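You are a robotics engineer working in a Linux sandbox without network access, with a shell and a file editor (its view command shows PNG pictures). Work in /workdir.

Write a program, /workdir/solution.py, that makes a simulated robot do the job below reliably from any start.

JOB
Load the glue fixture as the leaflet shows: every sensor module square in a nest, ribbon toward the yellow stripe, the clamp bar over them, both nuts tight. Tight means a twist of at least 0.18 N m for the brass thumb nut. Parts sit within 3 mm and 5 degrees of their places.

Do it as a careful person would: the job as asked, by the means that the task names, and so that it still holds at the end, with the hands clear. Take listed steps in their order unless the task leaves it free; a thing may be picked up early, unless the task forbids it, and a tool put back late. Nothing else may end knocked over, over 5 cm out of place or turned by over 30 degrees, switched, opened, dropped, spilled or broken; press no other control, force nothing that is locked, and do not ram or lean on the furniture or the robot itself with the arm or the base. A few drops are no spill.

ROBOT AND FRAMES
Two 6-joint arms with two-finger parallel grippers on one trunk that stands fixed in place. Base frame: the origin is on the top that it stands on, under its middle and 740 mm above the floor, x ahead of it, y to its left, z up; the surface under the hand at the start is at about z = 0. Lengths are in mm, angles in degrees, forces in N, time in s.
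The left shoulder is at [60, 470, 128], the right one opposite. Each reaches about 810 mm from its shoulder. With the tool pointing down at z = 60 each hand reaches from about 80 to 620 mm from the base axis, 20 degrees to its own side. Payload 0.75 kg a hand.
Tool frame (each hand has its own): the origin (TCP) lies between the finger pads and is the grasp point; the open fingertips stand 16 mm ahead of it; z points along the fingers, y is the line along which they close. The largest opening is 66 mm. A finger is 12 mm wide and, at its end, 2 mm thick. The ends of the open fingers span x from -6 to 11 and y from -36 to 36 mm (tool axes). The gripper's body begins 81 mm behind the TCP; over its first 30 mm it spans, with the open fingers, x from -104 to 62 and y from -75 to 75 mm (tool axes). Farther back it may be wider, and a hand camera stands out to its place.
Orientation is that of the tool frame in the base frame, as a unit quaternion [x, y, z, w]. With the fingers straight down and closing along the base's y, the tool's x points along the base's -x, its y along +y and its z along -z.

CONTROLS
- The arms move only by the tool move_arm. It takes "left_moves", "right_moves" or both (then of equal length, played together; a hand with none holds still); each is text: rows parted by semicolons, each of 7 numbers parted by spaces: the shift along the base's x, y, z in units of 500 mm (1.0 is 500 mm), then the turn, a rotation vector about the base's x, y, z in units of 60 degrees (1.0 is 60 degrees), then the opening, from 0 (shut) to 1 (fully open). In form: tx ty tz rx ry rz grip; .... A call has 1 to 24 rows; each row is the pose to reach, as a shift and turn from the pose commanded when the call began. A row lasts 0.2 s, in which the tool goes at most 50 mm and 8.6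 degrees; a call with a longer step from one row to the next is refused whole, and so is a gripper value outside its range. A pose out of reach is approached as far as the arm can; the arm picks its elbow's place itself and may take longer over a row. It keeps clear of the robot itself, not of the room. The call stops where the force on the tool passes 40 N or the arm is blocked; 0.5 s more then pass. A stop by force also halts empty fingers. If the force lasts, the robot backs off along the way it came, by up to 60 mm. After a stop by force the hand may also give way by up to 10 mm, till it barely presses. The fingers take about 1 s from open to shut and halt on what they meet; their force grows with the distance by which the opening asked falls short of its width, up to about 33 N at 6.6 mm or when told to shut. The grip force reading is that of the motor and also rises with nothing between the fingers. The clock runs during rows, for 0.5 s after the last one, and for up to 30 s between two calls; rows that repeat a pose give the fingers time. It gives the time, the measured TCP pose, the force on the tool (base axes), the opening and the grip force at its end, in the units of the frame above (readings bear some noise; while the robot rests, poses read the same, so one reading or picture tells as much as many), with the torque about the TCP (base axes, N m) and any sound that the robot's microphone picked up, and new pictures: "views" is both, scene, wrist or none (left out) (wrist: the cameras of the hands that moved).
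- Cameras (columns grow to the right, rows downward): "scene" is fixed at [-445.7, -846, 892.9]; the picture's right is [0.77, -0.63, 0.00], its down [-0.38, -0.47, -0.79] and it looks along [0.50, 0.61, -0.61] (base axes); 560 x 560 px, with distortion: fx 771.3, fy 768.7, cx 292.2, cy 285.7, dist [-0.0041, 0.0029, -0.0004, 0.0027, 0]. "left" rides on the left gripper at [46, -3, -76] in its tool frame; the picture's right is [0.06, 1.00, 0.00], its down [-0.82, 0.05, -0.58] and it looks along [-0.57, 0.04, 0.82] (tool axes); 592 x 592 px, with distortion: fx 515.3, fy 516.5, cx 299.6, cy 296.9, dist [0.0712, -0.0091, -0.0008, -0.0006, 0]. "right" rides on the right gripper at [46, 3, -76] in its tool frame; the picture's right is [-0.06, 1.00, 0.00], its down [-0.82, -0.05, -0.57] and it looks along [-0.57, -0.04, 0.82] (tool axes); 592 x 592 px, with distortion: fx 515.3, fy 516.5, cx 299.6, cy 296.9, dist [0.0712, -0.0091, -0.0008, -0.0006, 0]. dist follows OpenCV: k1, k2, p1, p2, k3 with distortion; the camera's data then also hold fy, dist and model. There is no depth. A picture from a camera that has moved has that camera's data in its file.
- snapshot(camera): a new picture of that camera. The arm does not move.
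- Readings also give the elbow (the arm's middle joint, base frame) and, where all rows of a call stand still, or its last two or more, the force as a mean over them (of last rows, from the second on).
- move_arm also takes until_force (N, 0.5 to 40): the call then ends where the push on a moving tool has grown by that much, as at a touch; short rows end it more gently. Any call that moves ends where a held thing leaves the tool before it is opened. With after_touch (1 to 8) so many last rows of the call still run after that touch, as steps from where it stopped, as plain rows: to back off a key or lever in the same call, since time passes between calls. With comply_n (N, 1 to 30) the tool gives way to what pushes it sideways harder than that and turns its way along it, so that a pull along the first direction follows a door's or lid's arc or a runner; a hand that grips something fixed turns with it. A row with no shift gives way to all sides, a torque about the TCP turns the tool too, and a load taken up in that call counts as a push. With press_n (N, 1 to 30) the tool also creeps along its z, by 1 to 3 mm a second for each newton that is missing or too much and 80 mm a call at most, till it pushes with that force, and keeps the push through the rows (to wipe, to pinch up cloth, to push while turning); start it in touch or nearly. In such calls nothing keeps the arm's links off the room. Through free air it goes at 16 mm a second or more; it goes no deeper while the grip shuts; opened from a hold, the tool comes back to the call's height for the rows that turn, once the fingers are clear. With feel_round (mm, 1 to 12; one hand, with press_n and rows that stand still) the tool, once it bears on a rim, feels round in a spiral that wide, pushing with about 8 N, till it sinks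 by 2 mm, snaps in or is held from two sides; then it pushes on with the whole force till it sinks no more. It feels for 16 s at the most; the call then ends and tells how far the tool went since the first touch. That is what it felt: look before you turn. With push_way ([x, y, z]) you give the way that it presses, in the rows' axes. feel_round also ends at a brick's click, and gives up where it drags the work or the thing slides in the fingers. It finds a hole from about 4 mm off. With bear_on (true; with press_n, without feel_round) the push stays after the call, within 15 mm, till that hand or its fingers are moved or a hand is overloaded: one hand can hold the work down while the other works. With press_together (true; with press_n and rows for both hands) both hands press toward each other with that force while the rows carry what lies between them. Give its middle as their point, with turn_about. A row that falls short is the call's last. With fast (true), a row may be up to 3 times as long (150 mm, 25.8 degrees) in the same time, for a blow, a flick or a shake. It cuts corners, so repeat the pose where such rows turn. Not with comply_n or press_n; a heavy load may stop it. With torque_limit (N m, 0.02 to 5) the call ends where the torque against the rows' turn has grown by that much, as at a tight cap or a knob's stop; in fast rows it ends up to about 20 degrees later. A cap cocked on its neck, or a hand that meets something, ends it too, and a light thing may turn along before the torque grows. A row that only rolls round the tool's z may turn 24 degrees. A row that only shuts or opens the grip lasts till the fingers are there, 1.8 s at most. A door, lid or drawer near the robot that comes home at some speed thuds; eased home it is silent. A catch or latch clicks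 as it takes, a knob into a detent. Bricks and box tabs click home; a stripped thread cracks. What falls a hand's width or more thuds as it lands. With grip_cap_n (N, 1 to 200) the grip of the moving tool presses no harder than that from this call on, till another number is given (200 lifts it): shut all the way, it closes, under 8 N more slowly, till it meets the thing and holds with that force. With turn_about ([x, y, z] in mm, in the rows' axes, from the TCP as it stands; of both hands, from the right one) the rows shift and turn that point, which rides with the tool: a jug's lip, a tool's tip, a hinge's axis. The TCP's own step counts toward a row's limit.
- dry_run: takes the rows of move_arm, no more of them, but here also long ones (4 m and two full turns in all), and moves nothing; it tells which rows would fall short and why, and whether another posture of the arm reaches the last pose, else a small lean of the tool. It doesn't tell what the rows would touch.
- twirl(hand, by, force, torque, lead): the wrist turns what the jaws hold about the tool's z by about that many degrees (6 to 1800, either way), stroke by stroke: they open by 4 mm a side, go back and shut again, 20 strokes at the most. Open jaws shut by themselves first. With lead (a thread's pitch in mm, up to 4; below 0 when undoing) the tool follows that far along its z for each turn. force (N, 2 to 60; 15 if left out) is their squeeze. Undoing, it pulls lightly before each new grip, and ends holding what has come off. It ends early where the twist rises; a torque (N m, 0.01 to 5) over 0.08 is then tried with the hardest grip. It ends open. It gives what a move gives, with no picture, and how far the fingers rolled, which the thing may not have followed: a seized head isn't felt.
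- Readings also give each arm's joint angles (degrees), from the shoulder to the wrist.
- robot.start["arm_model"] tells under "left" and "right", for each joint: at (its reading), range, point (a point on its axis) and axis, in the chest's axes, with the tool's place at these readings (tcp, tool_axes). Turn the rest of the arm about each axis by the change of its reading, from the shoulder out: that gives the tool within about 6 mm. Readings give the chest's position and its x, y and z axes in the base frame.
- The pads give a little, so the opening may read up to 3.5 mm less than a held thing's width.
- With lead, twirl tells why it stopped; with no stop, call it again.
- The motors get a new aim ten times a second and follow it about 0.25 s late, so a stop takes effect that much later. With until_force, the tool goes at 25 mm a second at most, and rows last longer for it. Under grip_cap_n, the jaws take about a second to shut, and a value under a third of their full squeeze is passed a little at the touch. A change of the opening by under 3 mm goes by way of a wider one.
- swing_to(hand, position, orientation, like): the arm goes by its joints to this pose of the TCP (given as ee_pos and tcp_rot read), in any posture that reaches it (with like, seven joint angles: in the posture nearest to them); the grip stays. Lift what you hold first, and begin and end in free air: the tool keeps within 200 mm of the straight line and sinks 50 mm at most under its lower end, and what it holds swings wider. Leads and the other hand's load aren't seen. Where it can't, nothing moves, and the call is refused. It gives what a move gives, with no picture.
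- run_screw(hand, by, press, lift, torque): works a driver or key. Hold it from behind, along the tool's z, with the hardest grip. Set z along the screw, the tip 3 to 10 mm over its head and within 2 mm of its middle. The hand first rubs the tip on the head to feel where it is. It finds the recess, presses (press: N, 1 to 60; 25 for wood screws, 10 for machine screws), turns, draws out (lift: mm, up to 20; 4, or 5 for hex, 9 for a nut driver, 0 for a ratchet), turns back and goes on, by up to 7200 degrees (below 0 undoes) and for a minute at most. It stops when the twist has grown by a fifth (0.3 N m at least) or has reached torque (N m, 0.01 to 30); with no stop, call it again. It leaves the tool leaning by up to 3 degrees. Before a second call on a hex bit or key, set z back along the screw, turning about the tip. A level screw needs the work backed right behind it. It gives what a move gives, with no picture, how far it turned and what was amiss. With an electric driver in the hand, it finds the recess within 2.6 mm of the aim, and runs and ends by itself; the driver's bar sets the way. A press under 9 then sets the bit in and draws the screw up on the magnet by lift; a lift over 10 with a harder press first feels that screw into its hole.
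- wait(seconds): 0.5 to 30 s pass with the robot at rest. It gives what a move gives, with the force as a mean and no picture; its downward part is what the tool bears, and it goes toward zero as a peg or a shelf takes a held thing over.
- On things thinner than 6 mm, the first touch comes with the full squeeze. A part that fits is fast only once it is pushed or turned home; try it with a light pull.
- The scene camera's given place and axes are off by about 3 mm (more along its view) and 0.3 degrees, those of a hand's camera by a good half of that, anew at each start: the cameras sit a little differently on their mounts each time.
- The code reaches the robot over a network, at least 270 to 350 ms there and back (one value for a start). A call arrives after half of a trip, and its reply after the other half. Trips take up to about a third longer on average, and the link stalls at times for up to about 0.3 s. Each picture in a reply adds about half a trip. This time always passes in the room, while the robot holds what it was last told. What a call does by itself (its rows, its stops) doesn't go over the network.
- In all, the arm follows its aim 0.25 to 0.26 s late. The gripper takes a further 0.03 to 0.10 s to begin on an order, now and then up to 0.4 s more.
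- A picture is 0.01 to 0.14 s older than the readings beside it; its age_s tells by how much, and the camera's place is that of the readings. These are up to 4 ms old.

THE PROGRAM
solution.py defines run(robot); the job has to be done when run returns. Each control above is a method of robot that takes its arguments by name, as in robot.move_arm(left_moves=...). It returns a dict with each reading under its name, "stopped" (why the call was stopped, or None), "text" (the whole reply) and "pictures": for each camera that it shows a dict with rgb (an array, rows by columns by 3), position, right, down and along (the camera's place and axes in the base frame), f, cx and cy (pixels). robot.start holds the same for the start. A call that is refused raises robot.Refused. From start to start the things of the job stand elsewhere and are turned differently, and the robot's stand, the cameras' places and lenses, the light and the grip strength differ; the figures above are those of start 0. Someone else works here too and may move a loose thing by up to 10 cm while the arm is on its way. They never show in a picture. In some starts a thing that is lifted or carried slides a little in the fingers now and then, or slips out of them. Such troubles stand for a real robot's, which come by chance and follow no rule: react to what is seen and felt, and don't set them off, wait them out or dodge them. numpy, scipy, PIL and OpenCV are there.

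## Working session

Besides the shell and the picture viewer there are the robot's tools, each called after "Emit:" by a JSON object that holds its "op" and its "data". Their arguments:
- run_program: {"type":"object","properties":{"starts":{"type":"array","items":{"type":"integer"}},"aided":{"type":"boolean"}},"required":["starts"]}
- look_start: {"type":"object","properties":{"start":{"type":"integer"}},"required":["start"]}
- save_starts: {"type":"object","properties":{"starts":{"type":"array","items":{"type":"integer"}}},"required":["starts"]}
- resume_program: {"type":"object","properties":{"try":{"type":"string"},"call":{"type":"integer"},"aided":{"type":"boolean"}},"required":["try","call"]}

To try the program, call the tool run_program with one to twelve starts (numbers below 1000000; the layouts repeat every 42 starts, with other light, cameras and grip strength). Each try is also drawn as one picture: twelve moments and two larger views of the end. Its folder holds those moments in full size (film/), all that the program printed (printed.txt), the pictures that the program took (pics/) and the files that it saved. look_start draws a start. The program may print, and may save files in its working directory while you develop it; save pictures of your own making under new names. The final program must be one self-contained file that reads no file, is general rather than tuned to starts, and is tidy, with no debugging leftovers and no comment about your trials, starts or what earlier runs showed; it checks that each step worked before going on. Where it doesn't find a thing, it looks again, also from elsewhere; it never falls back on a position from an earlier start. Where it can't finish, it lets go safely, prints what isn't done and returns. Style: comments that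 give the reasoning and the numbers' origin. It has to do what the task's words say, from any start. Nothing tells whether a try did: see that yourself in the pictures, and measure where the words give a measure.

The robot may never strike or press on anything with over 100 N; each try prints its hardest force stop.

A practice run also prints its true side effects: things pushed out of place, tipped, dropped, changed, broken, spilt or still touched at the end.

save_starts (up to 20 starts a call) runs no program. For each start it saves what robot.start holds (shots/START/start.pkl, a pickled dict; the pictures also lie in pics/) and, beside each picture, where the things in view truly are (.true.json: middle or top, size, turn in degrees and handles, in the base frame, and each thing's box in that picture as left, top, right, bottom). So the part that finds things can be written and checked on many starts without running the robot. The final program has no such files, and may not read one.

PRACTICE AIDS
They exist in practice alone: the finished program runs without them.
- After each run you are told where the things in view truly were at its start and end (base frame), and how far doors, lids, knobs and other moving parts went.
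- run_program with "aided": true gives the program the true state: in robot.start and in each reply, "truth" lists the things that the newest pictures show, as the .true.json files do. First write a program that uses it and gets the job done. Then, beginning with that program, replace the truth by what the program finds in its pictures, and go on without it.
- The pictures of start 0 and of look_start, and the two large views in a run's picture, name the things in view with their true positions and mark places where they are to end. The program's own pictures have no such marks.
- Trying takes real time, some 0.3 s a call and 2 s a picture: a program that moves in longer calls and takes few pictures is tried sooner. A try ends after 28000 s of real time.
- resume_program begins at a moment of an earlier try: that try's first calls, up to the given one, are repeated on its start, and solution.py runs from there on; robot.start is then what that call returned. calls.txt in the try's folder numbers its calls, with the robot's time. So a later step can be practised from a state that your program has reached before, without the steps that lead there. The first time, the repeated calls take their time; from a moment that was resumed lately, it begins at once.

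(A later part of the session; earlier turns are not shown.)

```bash
cd /workdir && cp -r src src_039 && cat src/80_job.py src/90_run.py && cat t49.py t48.py lib.py devwrap.py
```

```text
# ---------------------------------------------------------------- the job
# Where the parts belong, in the fixture's frame, in the leaflet's order.
SLOTS = {MODULE: [flat(0, y, NEST_FLOOR) for y in NEST_YS], BAR: [flat(0, 0, COLLAR_TOP)],
         NUT: [flat(0, y, COLLAR_TOP + BAR_THICK) for y in STUD_YS]}
# Bearings and radii from which a hand looks straight down on its half of the bench, high over the leaflet.
SWEEPS = [((80, 300), (45, 330), (10, 300), (-25, 250)), ((100, 230), (62, 380), (60, 210), (27, 380), (10, 210), (-45, 230))]


class Job(Worker):
    vain_searches, reviewed = 0, False

    def sweep(self, places):
        views = []
        for arm in self.arms:
            arm.opening = FULL_OPENING
            for bearing, radius in places:
                arm.follow([around_shoulder(arm, bearing, radius, 400, -165, 36)])
                views.append(arm.look())
            self.park(arm)
        return views

    def survey(self):
        scene, views = self.scene, []
        for arm in self.arms:
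            arm.follow([around_shoulder(arm, arm.joints[0], 360, 310, -arm.joints[5], 0)])
        for places in SWEEPS:
            if scene.fixture is None:
                views += self.sweep(places)
                scene.find_fixture(views)
        if scene.fixture is None:
            raise Trouble("the fixture is nowhere to be seen")
        scene.find_bystanders(views)
        # Two sights with the wrist turned either way tell its offsets from those of the arm.
        for arm in self.arms:
            for roll in (-150, 0):
                self.travel(arm, self.planner.viewpoint(arm, scene.fixture.place, 330, roll)[1])
                views.append(arm.look())
                scene.find_fixture(views[-1:])
        scene.find_bystanders(views)
        for kind in SLOTS:
            for view in views:
                scene.detect(view, kind)

    def search(self, kind):
        """Looks for missing parts: from several sides where they were last known to be, and then over the whole bench."""
        scene, mislaid = self.scene, bool(self.scene.lost)

        def missing():
            return len(scene.all(kind)) < len(SLOTS[kind])

        def study(views):
            for fallen in (False, True):
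                for view in views:
                    if view and missing():
                        scene.detect(view, kind, fallen)

        while scene.lost:
            point = scene.lost.pop() * (1, 1, 0)
            for distance, roll in ((330, 0), (400, 120), (240, -120)):
                if missing():
                    study([self.look_at(point, distance, roll)])
        for places in SWEEPS:
            if mislaid and missing() or not scene.loose(kind):
                for arm in self.arms:
                    self.park(arm)
                study(self.sweep(places))
        if not scene.loose(kind):
            self.vain_searches += 1
            raise Trouble(f"a {kind.name} is nowhere to be seen")

    def open_slots(self, kind):
        F = self.scene.fixture.T
        return [slot for slot in SLOTS[kind] if not any(thing.placed for thing in self.scene.at(kind, F @ slot))]

    def choose(self, kind):
        """The next part and its slot. Parts keep their order from left to right, which makes the shortest ways."""
        slots, F = self.open_slots(kind), self.scene.fixture.T
        parts = sorted(self.scene.loose(kind), key=lambda part: -part.worth)[:len(slots)]
        for part in parts:
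            if kind is NUT and self.scene.on_stud(part.T):
                return part, min(slots, key=lambda slot: norm((F @ slot)[:3, 3] - part.place))
        parts.sort(key=lambda part: -part.place[1])
        slots.sort(key=lambda slot: -(F @ slot)[1, 3])
        # A part that lies askew on the fixture is in the way of the others.
        return max(zip(parts, slots), key=lambda pair: (self.scene.on_fixture(pair[0].place), -abs(pair[0].place[1])))

    def advance(self, kind):
        """Brings one part to its slot, or to a spot on the way there. What fails is tried another way next time."""
        part, slot = self.choose(kind)
        cost, arm, grasp, spot = self.planner.transfer(part, self.scene.fixture.T @ slot)
        if not np.isfinite(cost):
            return self.fetch(part)
        self.planner.failures.append((arm, part.T @ grasp.T))
        if kind is NUT and self.scene.on_stud(part.T):
            self.approach(arm, part, grasp)
            self.take(arm, part, grasp.width)
            return self.tighten(arm, slot, part.T @ grasp.T)
        self.pick(arm, part, grasp)
        target, turn = self.scene.fixture.T @ slot if spot is None else spot, np.eye(4)
        if kind is NUT:  # it is round, so the hand may arrive turned any way
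            alike = [other for other in GRASPS[NUT] if other.lean == grasp.lean]
            turn = min(alike, key=lambda other: self.planner.access(arm, part, target, other)).T @ inv(grasp.T)
        self.planner.failures[-1] = (arm, target @ turn @ grasp.T)
        if spot is not None:
            self.set_down(arm, spot @ turn)
        elif kind is NUT:
            self.insert(arm, slot @ turn)
            self.tighten(arm, slot, target @ turn @ grasp.T)
        else:
            self.insert(arm, slot)
            self.verify(self.let_go(arm), slot, self.look(arm))
        self.planner.failures.pop()

    def tighten(self, arm, slot, tool):
        nut = self.start_thread(arm)
        nut.T = self.scene.fixture.T @ moved(slot, z=2)
        twist = self.run_down(arm, nut, slot)
        if twist < TIGHT:
            print(f"A thumb nut may not be tight enough: the fingers slip on it at {twist:.2f} N m.")
        self.travel(arm, tool)
        # The twist has shown that it is down, so only a clear sight of it standing too high counts against that.
        nut.placed = self.seated(nut, slot, self.look(arm)) is not False
        if not nut.placed:
            raise Trouble("the thumb nut is tight but not down")

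    def seated(self, part, slot, view):
        """Whether the view shows the part in its slot, within the 3 mm and 5 degrees asked; None if it can't tell."""
        goal = self.scene.fixture.T @ slot
        seen = self.scene.measure(view, part.kind, [goal], (5, 5, 5, 8, 8, 8), [part], 2)
        bar = part.kind is BAR  # it shows poorly against the dark mat, and the height of its ends is less sure
        if view.located and convincing(part.kind, seen, bar):
            sideways, above = misfit(part.kind, view.camera @ seen.T, goal)
            part.T = goal if sideways < 2.5 and above < (3 if bar else 2) else view.camera @ seen.T
            return part.T is goal

    def verify(self, part, slot, view):
        """Marks a part as placed if this view, or else one from elsewhere, shows it seated."""
        if not (view and self.seated(part, slot, view)):
            view = self.look_at(part.place, 90 + part.kind.radius * 2)
            if not (view and self.seated(part, slot, view)):
                part.placed = False
                raise Trouble(f"the {part.kind.name} is not seated")
        part.placed = True

    def review(self, kind):
        """Checks the placed parts once more before they are covered, since one may have been shifted meanwhile."""
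        view = self.look_at(self.scene.fixture.place, 290)
        for slot in SLOTS[kind]:
            for part in self.scene.at(kind, self.scene.fixture.T @ slot):
                if part.placed:
                    self.verify(part, slot, view)

    def recover(self):
        """Gets both hands empty and up after a step has failed."""
        for arm in self.arms:
            if arm.load:
                arm.hold()  # fingers that have lost their load take a moment to shut
                arm.gripped = arm.width
            if arm.load and arm.width < EMPTY:
                self.scene.lost.append(tips_of(arm.tool))
                arm.load, self.scene.upset = None, True
            if arm.load and arm.load.kind is NUT and self.scene.on_stud(arm.tool @ arm.load.T):
                self.release(arm)  # the thread may hold it already
            elif arm.load:
                self.put_aside(arm)
            elif arm.opening == 0:
                arm.set_opening(arm.width + 12)
            self.rise(arm)

    def undone(self):
        return [kind for kind in SLOTS if not self.scene.fixture or self.open_slots(kind)]

    def step(self, kind, doubtful):
        """One move of a part of this kind. After a mishap, and before the bar hides it, the layer below is checked."""
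        scene = self.scene
        self.search(kind)
        if kind is BAR and scene.over_fixture(scene.loose(BAR)[0]):
            return self.fetch(scene.loose(BAR)[0])
        if kind is BAR and not self.reviewed:
            self.review(MODULE)
        if kind is NUT and doubtful and not any(scene.on_stud(nut.T) for nut in scene.all(NUT)):
            self.review(BAR)
        self.reviewed = kind is BAR
        self.advance(kind)

    def work(self):
        """Fills the slots in order, and gives up after twenty mishaps, or a part that two searches have not found."""
        mishaps, doubtful = 0, False
        for _ in range(70):
            if mishaps > 20 or self.vain_searches > 1:
                break
            try:
                self.recover()
                if not self.undone():
                    break
                self.step(self.undone()[0], doubtful)
                doubtful = False
            except MISHAPS as trouble:
                print("Trying anew:", trouble)
                mishaps, doubtful, self.reviewed = mishaps + 1, True, False

    def withdraw(self):
        """Ends with both hands empty, open and clear of the work, as far as that can be had."""
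        def leave(arm):
            if arm.load:  # it could not be put aside, so it is lowered where it is
                self.touch_down(arm, arm.tool, 300, 8)
            self.park(arm)

        for step in (self.recover, self.recover, *(functools.partial(leave, arm) for arm in self.arms)):
            try:
                step()
            except MISHAPS as trouble:
                print("While withdrawing:", trouble)


def run(robot):
    job = Job(robot)
    try:
        job.survey()
        job.work()
    except MISHAPS as trouble:
        print("Stopped:", trouble)
    job.withdraw()
    if job.undone():
        print("Not in place:", ", ".join(kind.name for kind in job.undone()))
from lib import *
import re,os
from multiprocessing import Pool
def one(it):
    run,n=it
    V,S=moment(run,n); S.calibration=None
    t=[t for t in V.truth if 'nut' in t['name']]
    nuts=[p for p in S.all(NUT) if not p.placed]
    if not t or not nuts: return
    part=min(nuts,key=lambda p:norm(p.place-V.camera[:3,3]))
    nxt=[v for v in log(run)['views'] if v['n']>n][0]
    seen=S.fit_part(V,NUT,part.T,[part],True)
    return '%s %d d%d '%(run,n,norm(part.place-V.camera[:3,3]))+('none' if seen is None else 'share %.2f moved %s z %.1f tilt %.1f'%(seen.worth/11.2,(seen.place-part.place).round(1),seen.place[2],tilt_of(seen.T)))
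if __name__=='__main__':
    its=[]
    for r in sorted(os.listdir('runs')):
        if r[:3] in('034','035','039') and os.path.exists(f'runs/{r}/log.pkl'):
            ns=[v['n'] for v in log(r)['views']]
            for l in open(f'runs/{r}/dev.txt'):
                if 'PICK' in l and 'nut' in l:
                    k=int(l[1:].split()[0]); its+= [(r,n) for n in ns if n>k][:1]
    _L.clear() if 0 else None
    with Pool(2) as P: R=[r for r in P.map(one,its,chunksize=4) if r]
    print('\n'.join(R))
from lib import *
class A:
    def __init__(s,name): s.name=name; s.side=1 if name=='left' else -1; s.load=None; s.width=24
    def allowed(s,T): return True
class W(Worker):
    def __init__(s,S): s.scene=S
for spec in sys.argv[1:]:
    run,ns=spec.split(':')
    for n in map(int,ns.split(',')):
        V,S=moment(run,n); S.upset=True
        t=min([t for t in V.truth if 'nut' in t['name']],key=lambda t:norm(np.array(t['centre'])-V.camera[:3,3]))
        part=min(S.all(NUT),key=lambda p:norm(p.place-t['centre'])); was=tilt_of(part.T)
        t0=time.time()
        try: W(S).sight(V,part); r='ok'
        except Trouble as e: r=str(e)[14:]
        near=[p for p in S.all(NUT) if norm(p.place-t['centre'])<30]
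        S.arms=[A('left'),A('right')]; P=Planner(S)
        print(run,n,'d%d'%norm(np.array(t['centre'])-V.camera[:3,3]),'true',t['centre'],t['tilt'],'was %d'%was,r,[(apply(p.T,(0,0,7.5)).round(),int(tilt_of(p.T)),round(p.worth,1), 'proper %.0f'%P.options(p,p.T).min(),'rough %.0f'%P.rough_grip(p,p.T)[0]) for p in near],'%.0fs'%(time.time()-t0))
import glob,pickle,json,sys,time
for _f in sorted(glob.glob('/workdir/src/[1-8]*.py')): exec(compile(open(_f).read(),_f,'exec'))
from montage import mont
from dev import start,truth,zoom
np.set_printoptions(precision=2,suppress=True,linewidth=160)
def draw(pic,things,k=2,crop=None,others=(),img=None):
    im=cv2.resize(pic.rgb[...,::-1],None,fx=k,fy=k,interpolation=cv2.INTER_CUBIC) if img is None else img
    for n,(sh,T) in enumerate(things):
        l=Outline(pic,sh,T,[t for j,t in enumerate(things) if j!=n]+list(others),spacing=2.5)
        if not len(l): continue
        o,w=l.search(pic,2)
        for p,oo,ww in zip(l.pixels,o,w):
            c=(0,255,0) if ww>.25 and abs(oo)<1.5 else (0,0,255)
            cv2.circle(im,(int((p[0]+.5)*k*16-8),int((p[1]+.5)*k*16-8)),14,c,-1,cv2.LINE_AA,4)
    if crop is not None:
        x,y,r=crop; im=cv2.getRectSubPix(im,(int(2*r*k),int(2*r*k)),(x*k,y*k))
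    return im
def load(run): return pickle.load(open(glob.glob(f'/workdir/runs/{run}*/log.pkl')[0],'rb'))
def six(T): return np.r_[T[:3,3],turn_of(T)]
def read(r,h):
    T=np.eye(4); T[:3,:3]=Rotation.from_quat(r[h+'_tcp_rot']).as_matrix(); T[:3,3]=r[h+'_ee_pos']; return T
def calibrate(make,d,free,views,rounds=(8,6,4,3,3,2),sd=3.0,spread=(30,30,30,10,10,10)):
    """views: dicts with pic,T,others,(arg). make(d,arg)->Shape"""
    d=dict(d); d0=dict(d)
    for reach in rounds:
        H=np.eye(len(free))/sd**2; g=np.array([(d0[k]-d[k])/sd**2 for k in free]); tot=0; cache={}
        for v in views:
            arg=v.get('arg')
            if arg not in cache:
                pieces=make(d,arg); sh=Shape(pieces)
                C=sh.corners; dC=[(np.vstack([p for _,p in make({**d,k:d[k]+.01},arg)])-C)/.01 for k in free]
                own=np.concatenate([[k]*len(p) for k,(_,p) in enumerate(pieces)])
                cache[arg]=sh,C,np.array(dC),own
            sh,C,dC,own=cache[arg]; pic=v['pic']; sp=v.get('spread',spread)
            f=fit(pic,sh,v['T'],v.get('others',()),prior=v.get('prior'),spread=sp,reaches=(reach,reach)); T=v['T']=f.T; v['share']=f.share
            l=Outline(pic,sh,T,v.get('others',()))
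            if len(l)<12: continue
            o,w=l.search(pic,reach); w=w/(1+(o/max(.5*reach,1))**2)**2/1.5**2
            e=sh.edges; a,b=e[:,:3],e[:,3:6]; ab=b-a
            s=np.clip(((l.points[:,None]-a)*ab).sum(2)/(ab**2).sum(1),0,1)
            dist=np.linalg.norm(a+s[...,None]*ab-l.points[:,None],axis=2)+1e3*(e[:,14][None]!=l.piece[:,None])
            ie=dist.argmin(1); s=s[np.arange(len(ie)),ie]
            ia=(np.linalg.norm(a[ie][:,None]-C,axis=2)+1e3*(own[None]!=l.piece[:,None])).argmin(1)
            ib=(np.linalg.norm(b[ie][:,None]-C,axis=2)+1e3*(own[None]!=l.piece[:,None])).argmin(1)
            ac=lambda U,P:(pic.project(apply(U,P))*l.normal).sum(1)
            now=ac(T,l.points)
            Jp=np.stack([ac(T@pose(x[:3],x[3:]),l.points)-now for x in .01*np.eye(6)],1)/.01
            Jd=np.stack([ac(T,l.points+.01*(c[ia]*(1-s[:,None])+c[ib]*s[:,None]))-now for c in dC],1)/.01
            pull=np.diag(1/np.square(np.array(sp,float))); aw=six(inv(v['prior'])@T) if v.get('prior') is not None else np.zeros(6)
            A=Jp.T@(Jp*w[:,None])+pull; B=Jp.T@(Jd*w[:,None]); Ai=np.linalg.inv(A)
            H+=Jd.T@(Jd*w[:,None])-B.T@Ai@B; g+=Jd.T@(w*o)-B.T@Ai@(Jp.T@(w*o)-pull@aw)
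        st=np.linalg.solve(H,g)
        for k,x in zip(free,st): d[k]+=x
        print('reach',reach,'share',np.mean([v['share'] for v in views]).round(3),'step',np.abs(st).max().round(2))
    print(', '.join('%s=%.2f(%.2f)'%(k,d[k],s) for k,s in zip(free,np.sqrt(np.diag(np.linalg.inv(H))))))
    return d
class FakeArm:
    def __init__(s,v):
        s.name=v['hand']; s.side=1 if s.name=='left' else -1; s.mount=v['mount']; s.given_mount=v['given']; s.offsets=np.zeros(6); s.width=v['width']; s.bench=np.array(COLOURS['table'],float)
def views_of(path):
    D=pickle.load(open(path,'rb')); arms={}; V=[]
    for v in D['views']:
        a=arms.setdefault(v['hand'],FakeArm(v)); a.width=v['width']; a.read=v['read']; V.append(View(a,v['pic']))
    return D,arms,V
PAL=np.array([(255,255,255),(128,0,128),(0,220,255),(255,80,0),(0,110,0)],np.float32)
def kinds_img(k): return np.clip(k@PAL,0,255).astype(np.uint8)
def tpose(t):
    n=t['name']; c=np.array(t['centre'],float)
    if n=='sensor module': return MODULE,flat(c[0],c[1],c[2]-13.5,t['yaw'])
    if n=='clamp bar': return BAR,flat(c[0],c[1],c[2]-4,t['yaw']+90)
    if n=='brass thumb nut': return NUT,flat(c[0],c[1],c[2]-7.5,0)
    if n=='leaflet': return LEAFLET,flat(c[0],c[1],0,t['yaw']+90)@flat(-96.5,0)
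    return TRAY,flat(c[0],c[1],0,t['yaw']+90)
KINDS={k.name:k for k in (FIXTURE,MODULE,BAR,NUT,TRAY,LEAFLET,STAND)}
_L={}
def log(run):
    if run not in _L: _L[run]=pickle.load(open(glob.glob(f'/workdir/runs/{run}/log.pkl')[0],'rb'))
    return _L[run]
def moment(run,n):
    """view and scene as they were at call n"""
    v=[v for v in log(run)['views'] if v['n']<=n][-1]; a=FakeArm({'given':None,**v}); a.offsets=v['offsets']
    pic=dict(v['pic']); pic['rgb']=cv2.imdecode(pic['rgb'],1)
    a.read=v['read'] if 'read' in v else inverse(a.side,Picture(pic).pose@inv(v['given']))
    a.tool=forward(a.side,a.read+a.offsets); a.joints=a.read+a.offsets; a.bench=v.get('bench',a.bench)
    a.load=v['load'] and Thing(KINDS[v['load'][0]],v['load'][1])
    S=Scene([a,FakeArm({'given':None,**v})]); S.things=[]
    for k,T,p in v['things']: S.things.append(Thing(KINDS[k],T)); S.things[-1].placed=p
    S.fixture=(S.all(FIXTURE)+[None])[0]; V=View(a,pic); V.truth=v['truth']; V.n=v['n']
    return V,S
def bright(im,g=.6): return (255*(im/255.)**g).astype(np.uint8)
def overlay(V,S,thing,T,k=1.5,leave=None):
    pic=V.hues() if thing.kind in (NUT,BAR) else V
    im=bright(cv2.resize(V.rgb[...,::-1],None,fx=k,fy=k,interpolation=cv2.INTER_CUBIC))
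    return draw(pic,[(thing.kind.shape,T)],k=k,others=S.behind(V,leave or [thing]),img=im)
def scatter(x,y,c=None,title='',size=(380,270)):
    x,y=np.asarray(x,float),np.asarray(y,float); w,h=size; im=np.full((h,w,3),255,np.uint8)
    x0,x1,y0,y1=x.min(),x.max()+1e-6,*np.percentile(y,[.5,99.5]); y0,y1=y0-.1*(y1-y0),y1+.1*(y1-y0)+1e-6
    for v in np.linspace(y0,y1,6)[1:-1]:
        r=int(h-(v-y0)/(y1-y0)*h); cv2.line(im,(0,r),(w,r),(225,)*3); cv2.putText(im,'%.2f'%v,(0,r),0,.38,(0,0,0))
    for k in range(len(x)): cv2.circle(im,(int(35+(x[k]-x0)/(x1-x0)*(w-40)),int(h-(y[k]-y0)/(y1-y0)*h)),2,c[k] if c is not None else (0,0,0),-1)
    cv2.putText(im,'%s x %.0f..%.0f'%(title,x0,x1),(30,12),0,.42,(0,0,0)); cv2.rectangle(im,(0,0),(w-1,h-1),(0,0,0)); return im
def series(run,hand,nmax=1e9):
    L=log(run); side=1 if hand=='left' else -1
    q=np.delete(L['start'][hand+'_joint angles'],2); C=DOWN.copy(); C[:3,3]=L['start'][hand+'_ee_pos']
    out=[]; prev=q
    for n,h,rows,t,j,p,st,F in L['calls']:
        if h!=hand: continue
        if n>nmax or st: break
        d=rows[-1,:6]*np.repeat((500,60),3); C=pose(C[:3,3]+d[:3],d[3:])@pose(turn=turn_of(C))
        q=np.delete(j,2); q=q+np.linalg.pinv(jacobian(side,q)[:3])@(p-forward(side,q)[:3,3])
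        out.append((n,inverse(side,C),q,q-prev,len(rows),t,C,F)); prev=q
    return out


# ======== development only
import pickle, time, traceback
np.set_printoptions(precision=1, suppress=True, linewidth=200)
DEV = dict(truth=[], n=0, t=0, views=[], F=None, log=open('dev.txt', 'w'))
def say(*a): print('[%d %.0fs]' % (DEV['n'], DEV['t']), *a, file=DEV['log'], flush=True)
def six(T): return np.r_[T[:3, 3], turn_of(T)]
class Spy:
    def __init__(s, robot): s.robot, s.start, s.Refused = robot, robot.start, robot.Refused
    def __getattr__(s, name):
        f = getattr(s.robot, name)
        def call(**k):
            DEV['n'] += 1
            r = f(**k)
            DEV['t'] = r.get('time_s', DEV['t'])
            if r.get('pictures'): DEV['truth'] = r.get('truth', []); DEV['pic'] = r['pictures']
            DEV['r'] = r
            if name == 'move_arm':
                h = 'left' if 'left_moves' in k else 'right'
                DEV.setdefault('calls', []).append((DEV['n'], h, np.array([x.split() for x in k[h + '_moves'].split(';')], float), r['time_s'], r[h + '_joint angles'], r[h + '_ee_pos'], r['stopped'], r[h + '_wrist_force']))
            if r.get('stopped'): say(name, 'stopped:', r.get('stopped'))
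            return r
        return call
def true_near(kind, p):
    names = {MODULE: ('sensor module', 13.5, 0), BAR: ('clamp bar', 4, 90), NUT: ('brass thumb nut', 7.5, 0)}
    n, h, dy = names[kind]
    c = [(norm(np.array(t['centre']) - p), t) for t in DEV['truth'] if t['name'] == n]
    if not c or DEV['F'] is None: return ''
    t = min(c, key=lambda x: x[0])[1]
    return 'true %s yaw %d tilt %d' % (np.array(t['centre']) - (*DEV['F'], h), wrap(t['yaw'] + dy), t['tilt'])
def wrap_method(cls, name, after=None, before=None):
    f = getattr(cls, name)
    def g(s, *a, **k):
        if before: before(s, *a, **k)
        r = f(s, *a, **k)
        if after: after(s, r, *a, **k)
        return r
    setattr(cls, name, g)
def _measure(s, r, view, kind, guesses, spread, leave_out=(), rough=6.0):
    if not DEV.get('loud') or r.count < 12 or (DEV.get('detecting') and r.share < .6): return
    T = view.camera @ r.T
    if kind is FIXTURE:
        if r.count > 30: say('      fixture %.2f/%d' % (r.share, r.count), six(inv(guesses[0]) @ T))
    else: say('      %s %.2f/%d moved' % (kind.name, r.share, r.count), six(inv(guesses[0]) @ T), 'at', six(inv(s.fixture.T) @ T), true_near(kind, T[:3, 3]))
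wrap_method(Scene, 'measure', _measure)
wrap_method(Scene, 'detect', lambda *a, **k: DEV.update(detecting=0), lambda *a, **k: DEV.update(detecting=1))
def _look(s, r):
    job = DEV['job']
    DEV['views'].append(dict(n=DEV['n'], hand=s.name, pic={k: v for k, v in DEV['pic'][s.name].items()}, mount=s.mount, read=s.read, bench=s.bench, width=s.width,
        offsets=s.offsets, load=s.load and (s.load.kind.name, s.load.T), things=[(t.kind.name, t.T, t.placed) for t in job.scene.things], truth=DEV['truth']))
wrap_method(Arm, 'look', _look)
wrap_method(Arm, 'settle', lambda s, r, T: say('    settled', difference(T, s.tool)))
wrap_method(Arm, 'move', lambda s, r, T, **k: (k.get('touching') or k.get('pace',1)<.2) and say('    pushed' if k.get('touching') else '    slow', difference(T, s.tool)))
wrap_method(Arm, 'nudge', None, lambda s, T, touching=False: say('    nudge from', difference(T, s.tool)))
wrap_method(Arm, 'set_opening', lambda s, r, o, *f: say('    opening', round(o), '->', s.width))
wrap_method(Worker, 'off_slot', lambda s, r, arm, slot: say('    off_slot', np.array(r), 'rel', six(inv(s.scene.fixture.T @ slot) @ arm.tool @ arm.load.T), 'tips', apply(inv(arm.load.T), (TIP_X, 0, TIP_Z))))
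wrap_method(Worker, 'pick', None, lambda s, arm, part, g: say('PICK', arm.name, part.kind.name, six(part.T), 'lean', g.lean, 'width', g.width))
wrap_method(Worker, 'set_down', None, lambda s, arm, T: say('SET DOWN', six(T)))
wrap_method(Worker, 'insert', None, lambda s, arm, slot, *a: say('INSERT', six(slot), 'q', arm.joints))
wrap_method(Worker, 'start_thread', None, lambda s, arm: say('SCREW', tipsF(arm)))
wrap_method(Job, 'search', None, lambda s, kind: (s.scene.lost or not s.scene.loose(kind)) and say('SEARCH', s.scene.lost))
wrap_method(Worker, 'put_aside', None, lambda s, arm: say('PUT ASIDE'))
def tipsF(arm): return apply(inv(DEV['job'].scene.fixture.T) @ arm.tool, (0, 0, TIP_Z))
def _roll(s, r, angle, step=20, **k):
    m = np.array(DEV['r'][s.name + '_moment'])
    say('    roll %d' % angle, k.get('torque_limit', ''), r, 'twist %.1f' % s.twist, 'M %.2f' % (m @ forward(s.side, s.read)[:3, 2]), 'tips', tipsF(s), 'tilt %.1f' % tilt_of(s.tool @ DOWN), 'w', s.width, 'lag', turn_of(inv(forward(s.side, s.read)) @ s.facing), 'F', DEV['r'][s.name + '_wrist_force'])
wrap_method(Arm, 'roll', _roll)
_print = print
def print(*a, **k):
    if 'file' not in k: say('TROUBLE', *a)
    _print(*a, **k)
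def _survey(s, r):
    DEV['loud'] = True
    for t in s.scene.things[1:]: say('  ', t.kind.name, six(t.T), t.worth)
    say('offsets', s.arms[0].offsets, s.arms[1].offsets)
wrap_method(Job, 'survey', _survey)
def state_of(job):
    return dict(n=DEV['n'], F=DEV['F'], things=[(t.kind.name, t.T, t.worth, t.placed) for t in job.scene.things], cov=job.scene.calibration.covariance,
                arms=[dict({k: getattr(a, k) for k in ('facing', 'offsets', 'lead', 'push', 'opening', 'bench', 'mount')}, load=a.load and (a.load.kind.name, a.load.T)) for a in job.arms])
def checkpoint(job, *a): DEV.setdefault('states', {})[DEV['n']] = state_of(job)
wrap_method(Job, 'advance', None, checkpoint)
wrap_method(Worker, 'insert', None, checkpoint)
RESUME = None
def restore(robot):
    K = {k.name: k for k in (FIXTURE, MODULE, BAR, NUT, TRAY, LEAFLET, STAND)}
    st = RESUME; DEV['n'] = st['n']; DEV['F'] = st['F']; DEV['loud'] = True
    robot.start = dict(robot.wait(seconds=0.5)); robot.start['pictures'] = {h: robot.snapshot(camera=h)['pictures'][h] for h in ('left', 'right')}
    if st['F'] is None: DEV['F'] = None
    job = DEV['job'] = Job(robot); S = job.scene; S.things = []
    for n, T, c, p in st['things']:
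        S.things.append(Thing(K[n], T, c)); S.things[-1].placed = p
    S.fixture = S.all(FIXTURE)[0]; S.calibration = Calibration(job.arms, S.fixture); S.calibration.covariance = st['cov']
    for a, d in zip(job.arms, st['arms']):
        a.__dict__.update(d); a.load = d['load'] and Thing(K[d['load'][0]], d['load'][1])
    return job
_init = Job.__init__
def _job_init(s, robot): DEV['job'] = s; _init(s, robot)
Job.__init__ = _job_init
_run = run
def dev_main(robot):
    if not RESUME: return _run(robot)
    job = restore(robot)
    job.work()
    job.withdraw()
wrap_method(Worker, 'fetch', None, lambda s, part: say('FETCH', part.kind.name, six(part.T)))
wrap_method(Worker, 'wring', lambda s, r, *a: say('  WRUNG %.2f' % r, DEV['r'][a[0].name + '_grasp_force']))
wrap_method(Job, 'review', None, lambda s, kind: say('REVIEW'))
wrap_method(Job, 'seated', lambda s, r, part, slot, view: say('  SEATED', r, part.kind.name))
wrap_method(Job, 'withdraw', lambda s, r: say('END', [(t.kind.name[-3:], bool(t.placed)) for t in s.scene.things if t.kind in SLOTS], 'real %.0f s' % (time.time() - T0), 'cpu %.0f' % time.process_time()))
T0 = time.time()
def run(robot):
    m = [t['centre'] for t in robot.start.get('truth', []) if t['name'] == 'sensor module' and t['centre'][2] > 25]
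    if m: DEV['F'] = round((m[0][0] - 10) / 50) * 50 + 10, round((m[0][1] + 30) / 50) * 50
    try: dev_main(Spy(robot))
    except Exception: say(traceback.format_exc()); print(traceback.format_exc()[-600:])
    for v in DEV['views']: v['pic']['rgb'] = cv2.imencode('.png', np.asarray(v['pic']['rgb']))[1]
    pickle.dump(dict(views=DEV['views'], states=DEV.get('states'), calls=DEV.get('calls'), start={k: v for k, v in robot.start.items() if k != 'pictures'}), open('log.pkl', 'wb'))
```

```bash
cd /workdir && cat src/10_geometry.py src/40_arm.py
```

```text
import copy
import functools

import cv2
import numpy as np
from scipy.optimize import minimize
from scipy.spatial import ConvexHull
from scipy.spatial.transform import Rotation

# ---------------------------------------------------------------- poses
# A pose is a 4x4 matrix; lengths are in mm, angles in degrees.


def pose(position=(0, 0, 0), turn=(0, 0, 0)):
    T = np.eye(4)
    T[:3, :3] = Rotation.from_rotvec(np.array(turn, float), degrees=True).as_matrix()
    T[:3, 3] = position
    return T


def flat(x, y, z=0.0, yaw=0.0):
    return pose((x, y, z), (0, 0, yaw))


def moved(T, x=0.0, y=0.0, z=0.0):
    return pose((x, y, z)) @ T


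def inv(T):
    return np.linalg.inv(T)


def apply(T, points):
    return np.asarray(points, float) @ T[:3, :3].T + T[:3, 3]


def turn_of(T):
    return Rotation.from_matrix(T[:3, :3]).as_rotvec(degrees=True)


def yaw_of(T):
    return np.degrees(np.arctan2(T[1, 0], T[0, 0]))


def tilt_of(T):
    return np.degrees(np.arccos(np.clip(T[2, 2], -1, 1)))


def level(T):
    return flat(*T[:3, 3], yaw_of(T))


def wrap(angle):
    return (angle + 180) % 360 - 180


def norm(v):
    return float(np.linalg.norm(v))


def unit(v):
    return v / (np.linalg.norm(v, axis=-1, keepdims=True) + 1e-12)


# ---------------------------------------------------------------- pictures


class Picture:
    """One picture with its lens; `pose` is the camera's place as the robot gives it."""

    def __init__(self, data):
        self.rgb = np.asarray(data["rgb"])
        self.image = cv2.GaussianBlur(self.rgb.astype(np.float32), (0, 0), 0.7)
        self.palette = LOG_COLOUR
        self.height, self.width = self.rgb.shape[:2]
        self.f = float(data["f"])
        self.K = np.array([[self.f, 0, data["cx"]], [0, data.get("fy", self.f), data["cy"]], [0, 0, 1]])
        self.dist = np.array(data.get("dist", np.zeros(5)), float)
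        u, _, v = np.linalg.svd(np.array([data["right"], data["down"], data["along"]], float).T)
        self.pose = np.eye(4)
        self.pose[:3, :3] = u @ v
        self.pose[:3, 3] = data["position"]

    def project(self, points):
        """Pixels of points in the camera's frame; points far outside the view stay far outside."""
        z = np.maximum(points[..., 2], 1e-3)
        x, y = points[..., 0] / z, points[..., 1] / z
        r = np.minimum(x * x + y * y, 1.5)
        k1, k2, p1, p2, k3 = self.dist
        g = 1 + r * (k1 + r * (k2 + r * k3))
        xc, yc = np.clip(x, -1, 1), np.clip(y, -1, 1)
        u = x * g + 2 * p1 * xc * yc + p2 * (r + 2 * xc * xc)
        v = y * g + p1 * (r + 2 * yc * yc) + 2 * p2 * xc * yc
        return np.stack([self.K[0, 0] * u + self.K[0, 2], self.K[1, 1] * v + self.K[1, 2]], -1)

    def rays(self, pixels):
        pixels = np.ascontiguousarray(pixels, float).reshape(-1, 1, 2)
        n = cv2.undistortPoints(pixels, self.K, self.dist).reshape(-1, 2)
        return unit(np.c_[n, np.ones(len(n))])

    def inside(self, pixels, margin=2):
        u, v = pixels[..., 0], pixels[..., 1]
        return (u >= margin) & (v >= margin) & (u <= self.width - 1 - margin) & (v <= self.height - 1 - margin)

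    def sample(self, pixels, image=None):
        """Colours at a 2-D array of pixel places."""
        pixels = np.clip(pixels, -5, 5000).astype(np.float32)
        return cv2.remap(self.image if image is None else image, pixels[..., 0], pixels[..., 1],
                         cv2.INTER_LINEAR, borderMode=cv2.BORDER_REPLICATE)


# ---------------------------------------------------------------- arms
FULL_OPENING = 66.0
EMPTY = 7.0  # fingers that shut further hold nothing, or only a stud
ROW_SHIFT, ROW_TURN = 36.0, 6.5  # three quarters of what a row may do
SLOW = 0.06  # the pace of fine moves, 2 mm a row: a jerk would scatter the joints over their dead bands


class Trouble(Exception):
    """A step did not work; the caller looks again and tries anew."""


MISHAPS = (Trouble, ValueError, cv2.error)  # the latter two come from a fit to a picture that shows next to nothing


def sag(q):
    """By how many degrees the arm's weight bends each joint. This and `friction` are fitted to their lag in free air."""
    upper, fore = np.sin(np.radians([q[1] + 11, q[1] + q[2]]))  # the links' levers
    return np.array([0, 0.94 * upper + 0.6 * fore, 0.45 * fore, 0, 0, 0])


def friction(q):
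    """Half of each joint's dead band, which widens with its load; a tenth is left off, so that moves end short."""
    return 0.9 * (np.array([0.17, 0.16, 0.26, 0.12, 0.1, 0.13]) + np.array([0, 0.57, 0.29, 0, 0, 0]) * np.abs(sag(q)))


def rows_between(A, B):
    d = difference(B, A)
    return max(norm(d[:3]) / ROW_SHIFT, norm(d[3:]) / ROW_TURN)


def subdivided(path, step):
    """The joint angles along a path after its first point, no joint changing by more than `step` at a time."""
    return [a + t * (b - a) for a, b in zip(path, path[1:])
            for t in np.linspace(0, 1, int(np.abs(b - a).max() / step) + 2)[1:]]


class Arm:
    """One arm. `joints` and `tool` tell where it truly is: its readings plus the offsets found with the camera."""

    def __init__(self, robot, name):
        self.robot, self.name, self.side = robot, name, 1 if name == "left" else -1
        self.offsets = np.zeros(6)
        self.lead = np.zeros(6)  # how far the command stands ahead of the joints, their sag left aside
        self.push = np.zeros(6)  # the part of that lead which presses on something
        self.facing = DOWN  # the commanded orientation: the sum of all turns since the start, when it is straight down
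        self.opening = FULL_OPENING
        self.load = None  # the thing in the fingers, with its pose in the tool's frame
        self.gripped = 0.0  # the opening with which they took it
        self.bench = np.array(COLOURS["table"], float)
        self.note(robot.start)
        # The camera sits a little differently on its mount than it is given, so find the fingers in its picture.
        picture = Picture(robot.start["pictures"][name])
        given = inv(forward(self.side, self.read)) @ picture.pose
        fingers = fit(picture, finger_shape(self.width), inv(given), spread=(2, 2, 2, 0.2, 0.2, 0.2),
                      reaches=(25, 15, 8, 4, 3, 2))
        self.mount = inv(fingers.T) if fingers.share > 0.4 else given

    def note(self, reply):
        # The third of the seven angles is a dummy. They are rounded to 0.1 degree; the tool's place is finer.
        q = np.delete(reply[self.name + "_joint angles"], 2)
        rest = reply[self.name + "_ee_pos"] - forward(self.side, q)[:3, 3]
        self.read, self.width = q + np.linalg.pinv(jacobian(self.side, q)[:3]) @ rest, reply[self.name + "_width"]
        self.force = np.array(reply[self.name + "_wrist_force"])
        self.torque = -forward(self.side, q)[:3, 2] @ reply[self.name + "_moment"]  # against a clockwise turn
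        return reply

    @property
    def joints(self):
        return self.read + self.offsets

    @property
    def tool(self):
        return forward(self.side, self.joints)

    @property
    def twist(self):
        """The last joint's angle, counted clockwise."""
        return -self.side * self.read[5]

    @property
    def aim(self):
        """Where the tool would go if what it presses on gave way."""
        return forward(self.side, self.joints + self.push)

    def rows(self, moves):
        rows = np.c_[np.array(moves) / np.repeat((500, 60), 3), np.full(len(moves), self.opening / FULL_OPENING)]
        return {self.name + "_moves": ";".join(" ".join(f"{v:.5f}" for v in row) for row in rows)}

    def moves(self, commands):
        """Joint commands (as read, the lead included) as shifts and turns from the last command."""
        origin, *poses = [forward(self.side, q - sag(q)) for q in [self.read + self.lead, *commands]]
        return [difference(T, origin) for T in poses]

    def allowed(self, T):
        """Asks the robot, which keeps a margin of its own from the arm's base, whether it would go to a pose near it."""
        outward = unit(outward_of(self.side, T))
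        ends = [inverse(self.side, moved(T, *(out * outward + (0, 0, up)))) for out, up in ((130, 80), (-3, -3))]
        if any(q is None for q in ends):
            return False
        path = np.vstack([np.linspace(self.joints, ends[0], 12), np.linspace(*ends, 8)]) - self.offsets
        short = self.robot.dry_run(**self.rows(self.moves(path))).get(self.name + " hand would fall short") or ""
        return str(len(path)) not in short.split("(")[0].replace(",", " ").split()

    def play(self, moves, **options):
        """Sends rows of shifts and turns. A stop puts the command where the tool is, so the sag becomes a lead."""
        try:
            reply = self.note(self.robot.move_arm(**self.rows(moves), **options))
        except self.robot.Refused as refusal:
            raise Trouble(f"the {self.name} arm refused a move ({refusal})") from None
        self.facing = pose(turn=moves[-1][3:]) @ self.facing
        stopped = reply["stopped"] or "out of reach" in reply["text"] and "out of reach"
        if stopped:
            self.facing, self.lead, self.push = forward(self.side, self.read), sag(self.read), np.zeros(6)
            if "torque_limit" not in options or "torque" not in stopped:
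                raise Trouble(f"the {self.name} arm was stopped ({stopped})")
        return reply

    def send(self, commands, **options):
        reply = self.play(self.moves(commands), **options)
        self.lead = commands[-1] - self.read
        return reply

    def check_load(self):
        """A module that slides out of the tips is caught by its lens, which only the opening shows."""
        if self.load and abs(self.width - self.gripped) > 3:
            self.gripped = self.width
            raise Trouble(f"the {self.load.kind.name} has slipped in the fingers")

    def roll(self, angle, step=20, **options):
        """Turns the last joint alone, clockwise as seen from behind, and tells whether a twist stopped it.

        The axis is the commanded one: about the sagging tool's own axis the other joints would have to move too.
        """
        calls = int(abs(angle) / step / 23) + 1
        for _ in range(calls):
            turns, before = np.linspace(0, angle / calls, int(abs(angle) / calls / step) + 2)[1:], self.read
            if self.play([np.r_[0, 0, 0, turn * self.facing[:3, 2]] for turn in turns], **options)["stopped"]:
                return True
            self.lead[:5] += (before - self.read)[:5]
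        return False

    def relax(self):
        """Takes the command back to the joints. Nothing moves, but the arm neither presses nor creeps any more."""
        self.send([self.read + share * self.lead for share in (0.67, 0.33, 0)])
        self.lead, self.push = np.zeros((2, 6))

    def follow(self, path, touching=False, pace=1.0):
        """Moves through true joint angles, each joint's command leading by its friction.

        In touch, the way that was not gone is kept as the push. In free air it is forgotten, so that the next move
        corrects it.
        """
        before, commands, last, way = self.read, [self.read + self.lead], self.joints + self.push, np.zeros(6)
        for q in subdivided([last, *path], 2.0):
            moving = np.abs(q - last) > np.maximum(0.05, friction(q) / 5)
            way, last = np.where(moving, np.sign(q - last), way), np.where(moving, q, last)
            commands.append(q - self.offsets + np.where(way, way * friction(q), self.lead - self.push))
        poses = [forward(self.side, q) for q in commands]
        length = np.cumsum([0] + [rows_between(a, b) + 1e-6 for a, b in zip(poses, poses[1:])]) / pace
        # Start and end gently: a row covers a third of the usual way, the next two thirds.
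        count = int(np.ceil(length[-1] + 2 * min(length[-1], 1)))
        steps = np.minimum(np.minimum(np.arange(1, count + 1), np.arange(count, 0, -1)), 3)
        marks = np.cumsum(steps) / steps.sum() * length[-1]
        commands = np.array([np.interp(marks, length, column) for column in np.transpose(commands)]).T
        for part in np.array_split(commands, np.ceil(count / 22)):
            self.send(part)
            self.check_load()
        if self.force[2] > 26 or norm(self.force[:2]) > 28:  # friction and a light push read up to 21 N
            self.relax()
            raise Trouble(f"the {self.name} hand has met something")
        self.push = (path[-1] - self.joints) * touching
        # A joint that has slid stands at the edge of its dead band, wherever it has come to rest.
        band, slid = friction(self.read), way * (self.read - before) > 0.15
        self.lead = self.push + np.where(slid, way * band, np.clip(self.lead - self.push, -band, band))

    def line(self, T):
        """The joint angles along the straight way to a tool pose."""
        here = self.aim
        d = difference(T, here)
        count = int(3 * rows_between(here, T)) + 1
        path = [reach(self.side, pose(here[:3, 3] + t * d[:3], t * d[3:]) @ pose(turn=turn_of(here)), 0)
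                for t in np.arange(1, count + 1) / count]
        if any(q is None for q in path):
            raise Trouble(f"the {self.name} arm cannot go straight to {T[:3, 3].round()}")
        return path

    def move(self, T, **options):
        self.follow(self.line(T), **options)

    def settle(self, T):
        """Comes to a pose from above, so that the shoulder, which has by far the most friction, need not turn back."""
        for k in range(5):
            miss = difference(T, self.tool)
            aside = k < 2 and (norm(miss[:2]) > 2.5 or norm(miss[3:]) > 1.5)
            if aside or not -8 < miss[2] < 1.5:
                self.move(moved(T, z=4), pace=2 * SLOW)
            elif miss[2] < -1.2:
                self.move(moved(self.tool, z=miss[2] + 0.3), pace=SLOW)
        self.nudge(T)

    def nudge(self, T, touching=False):
        """Takes out a small miss sideways and in yaw with the wrist alone; the waist slips in steps of over 1 mm."""
        tips, wanted = pose((0, 0, TIP_Z)), [0, 1, 5]
        if not touching:
            self.relax()
        force = self.force
        for _ in range(1 if touching else 4):
            miss = difference(T @ tips, self.tool @ tips)[wanted]
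            # Open fingers have room to spare. A force that grows means that the tips are standing on something.
            if norm(miss * (1, 1, 2)) < (0.35 if self.load else 0.9) or norm(self.force - force) > 8:
                break
            step = np.linalg.solve(jacobian(self.side, self.joints, tips)[wanted, 3:], miss)
            self.follow([self.joints + self.push + np.r_[0, 0, 0, step]], touching, SLOW / 2)

    def hold(self, **options):
        """One row that stands still."""
        before = self.read
        reply = self.send([self.read + self.lead], **options)
        self.push = (self.push + before - self.read) * self.push.any()
        return reply

    def set_opening(self, opening):
        self.opening = float(np.clip(opening, 0, FULL_OPENING))
        self.hold()

    def look(self):
        return View(self, self.hold(views="wrist")["pictures"][self.name])
```

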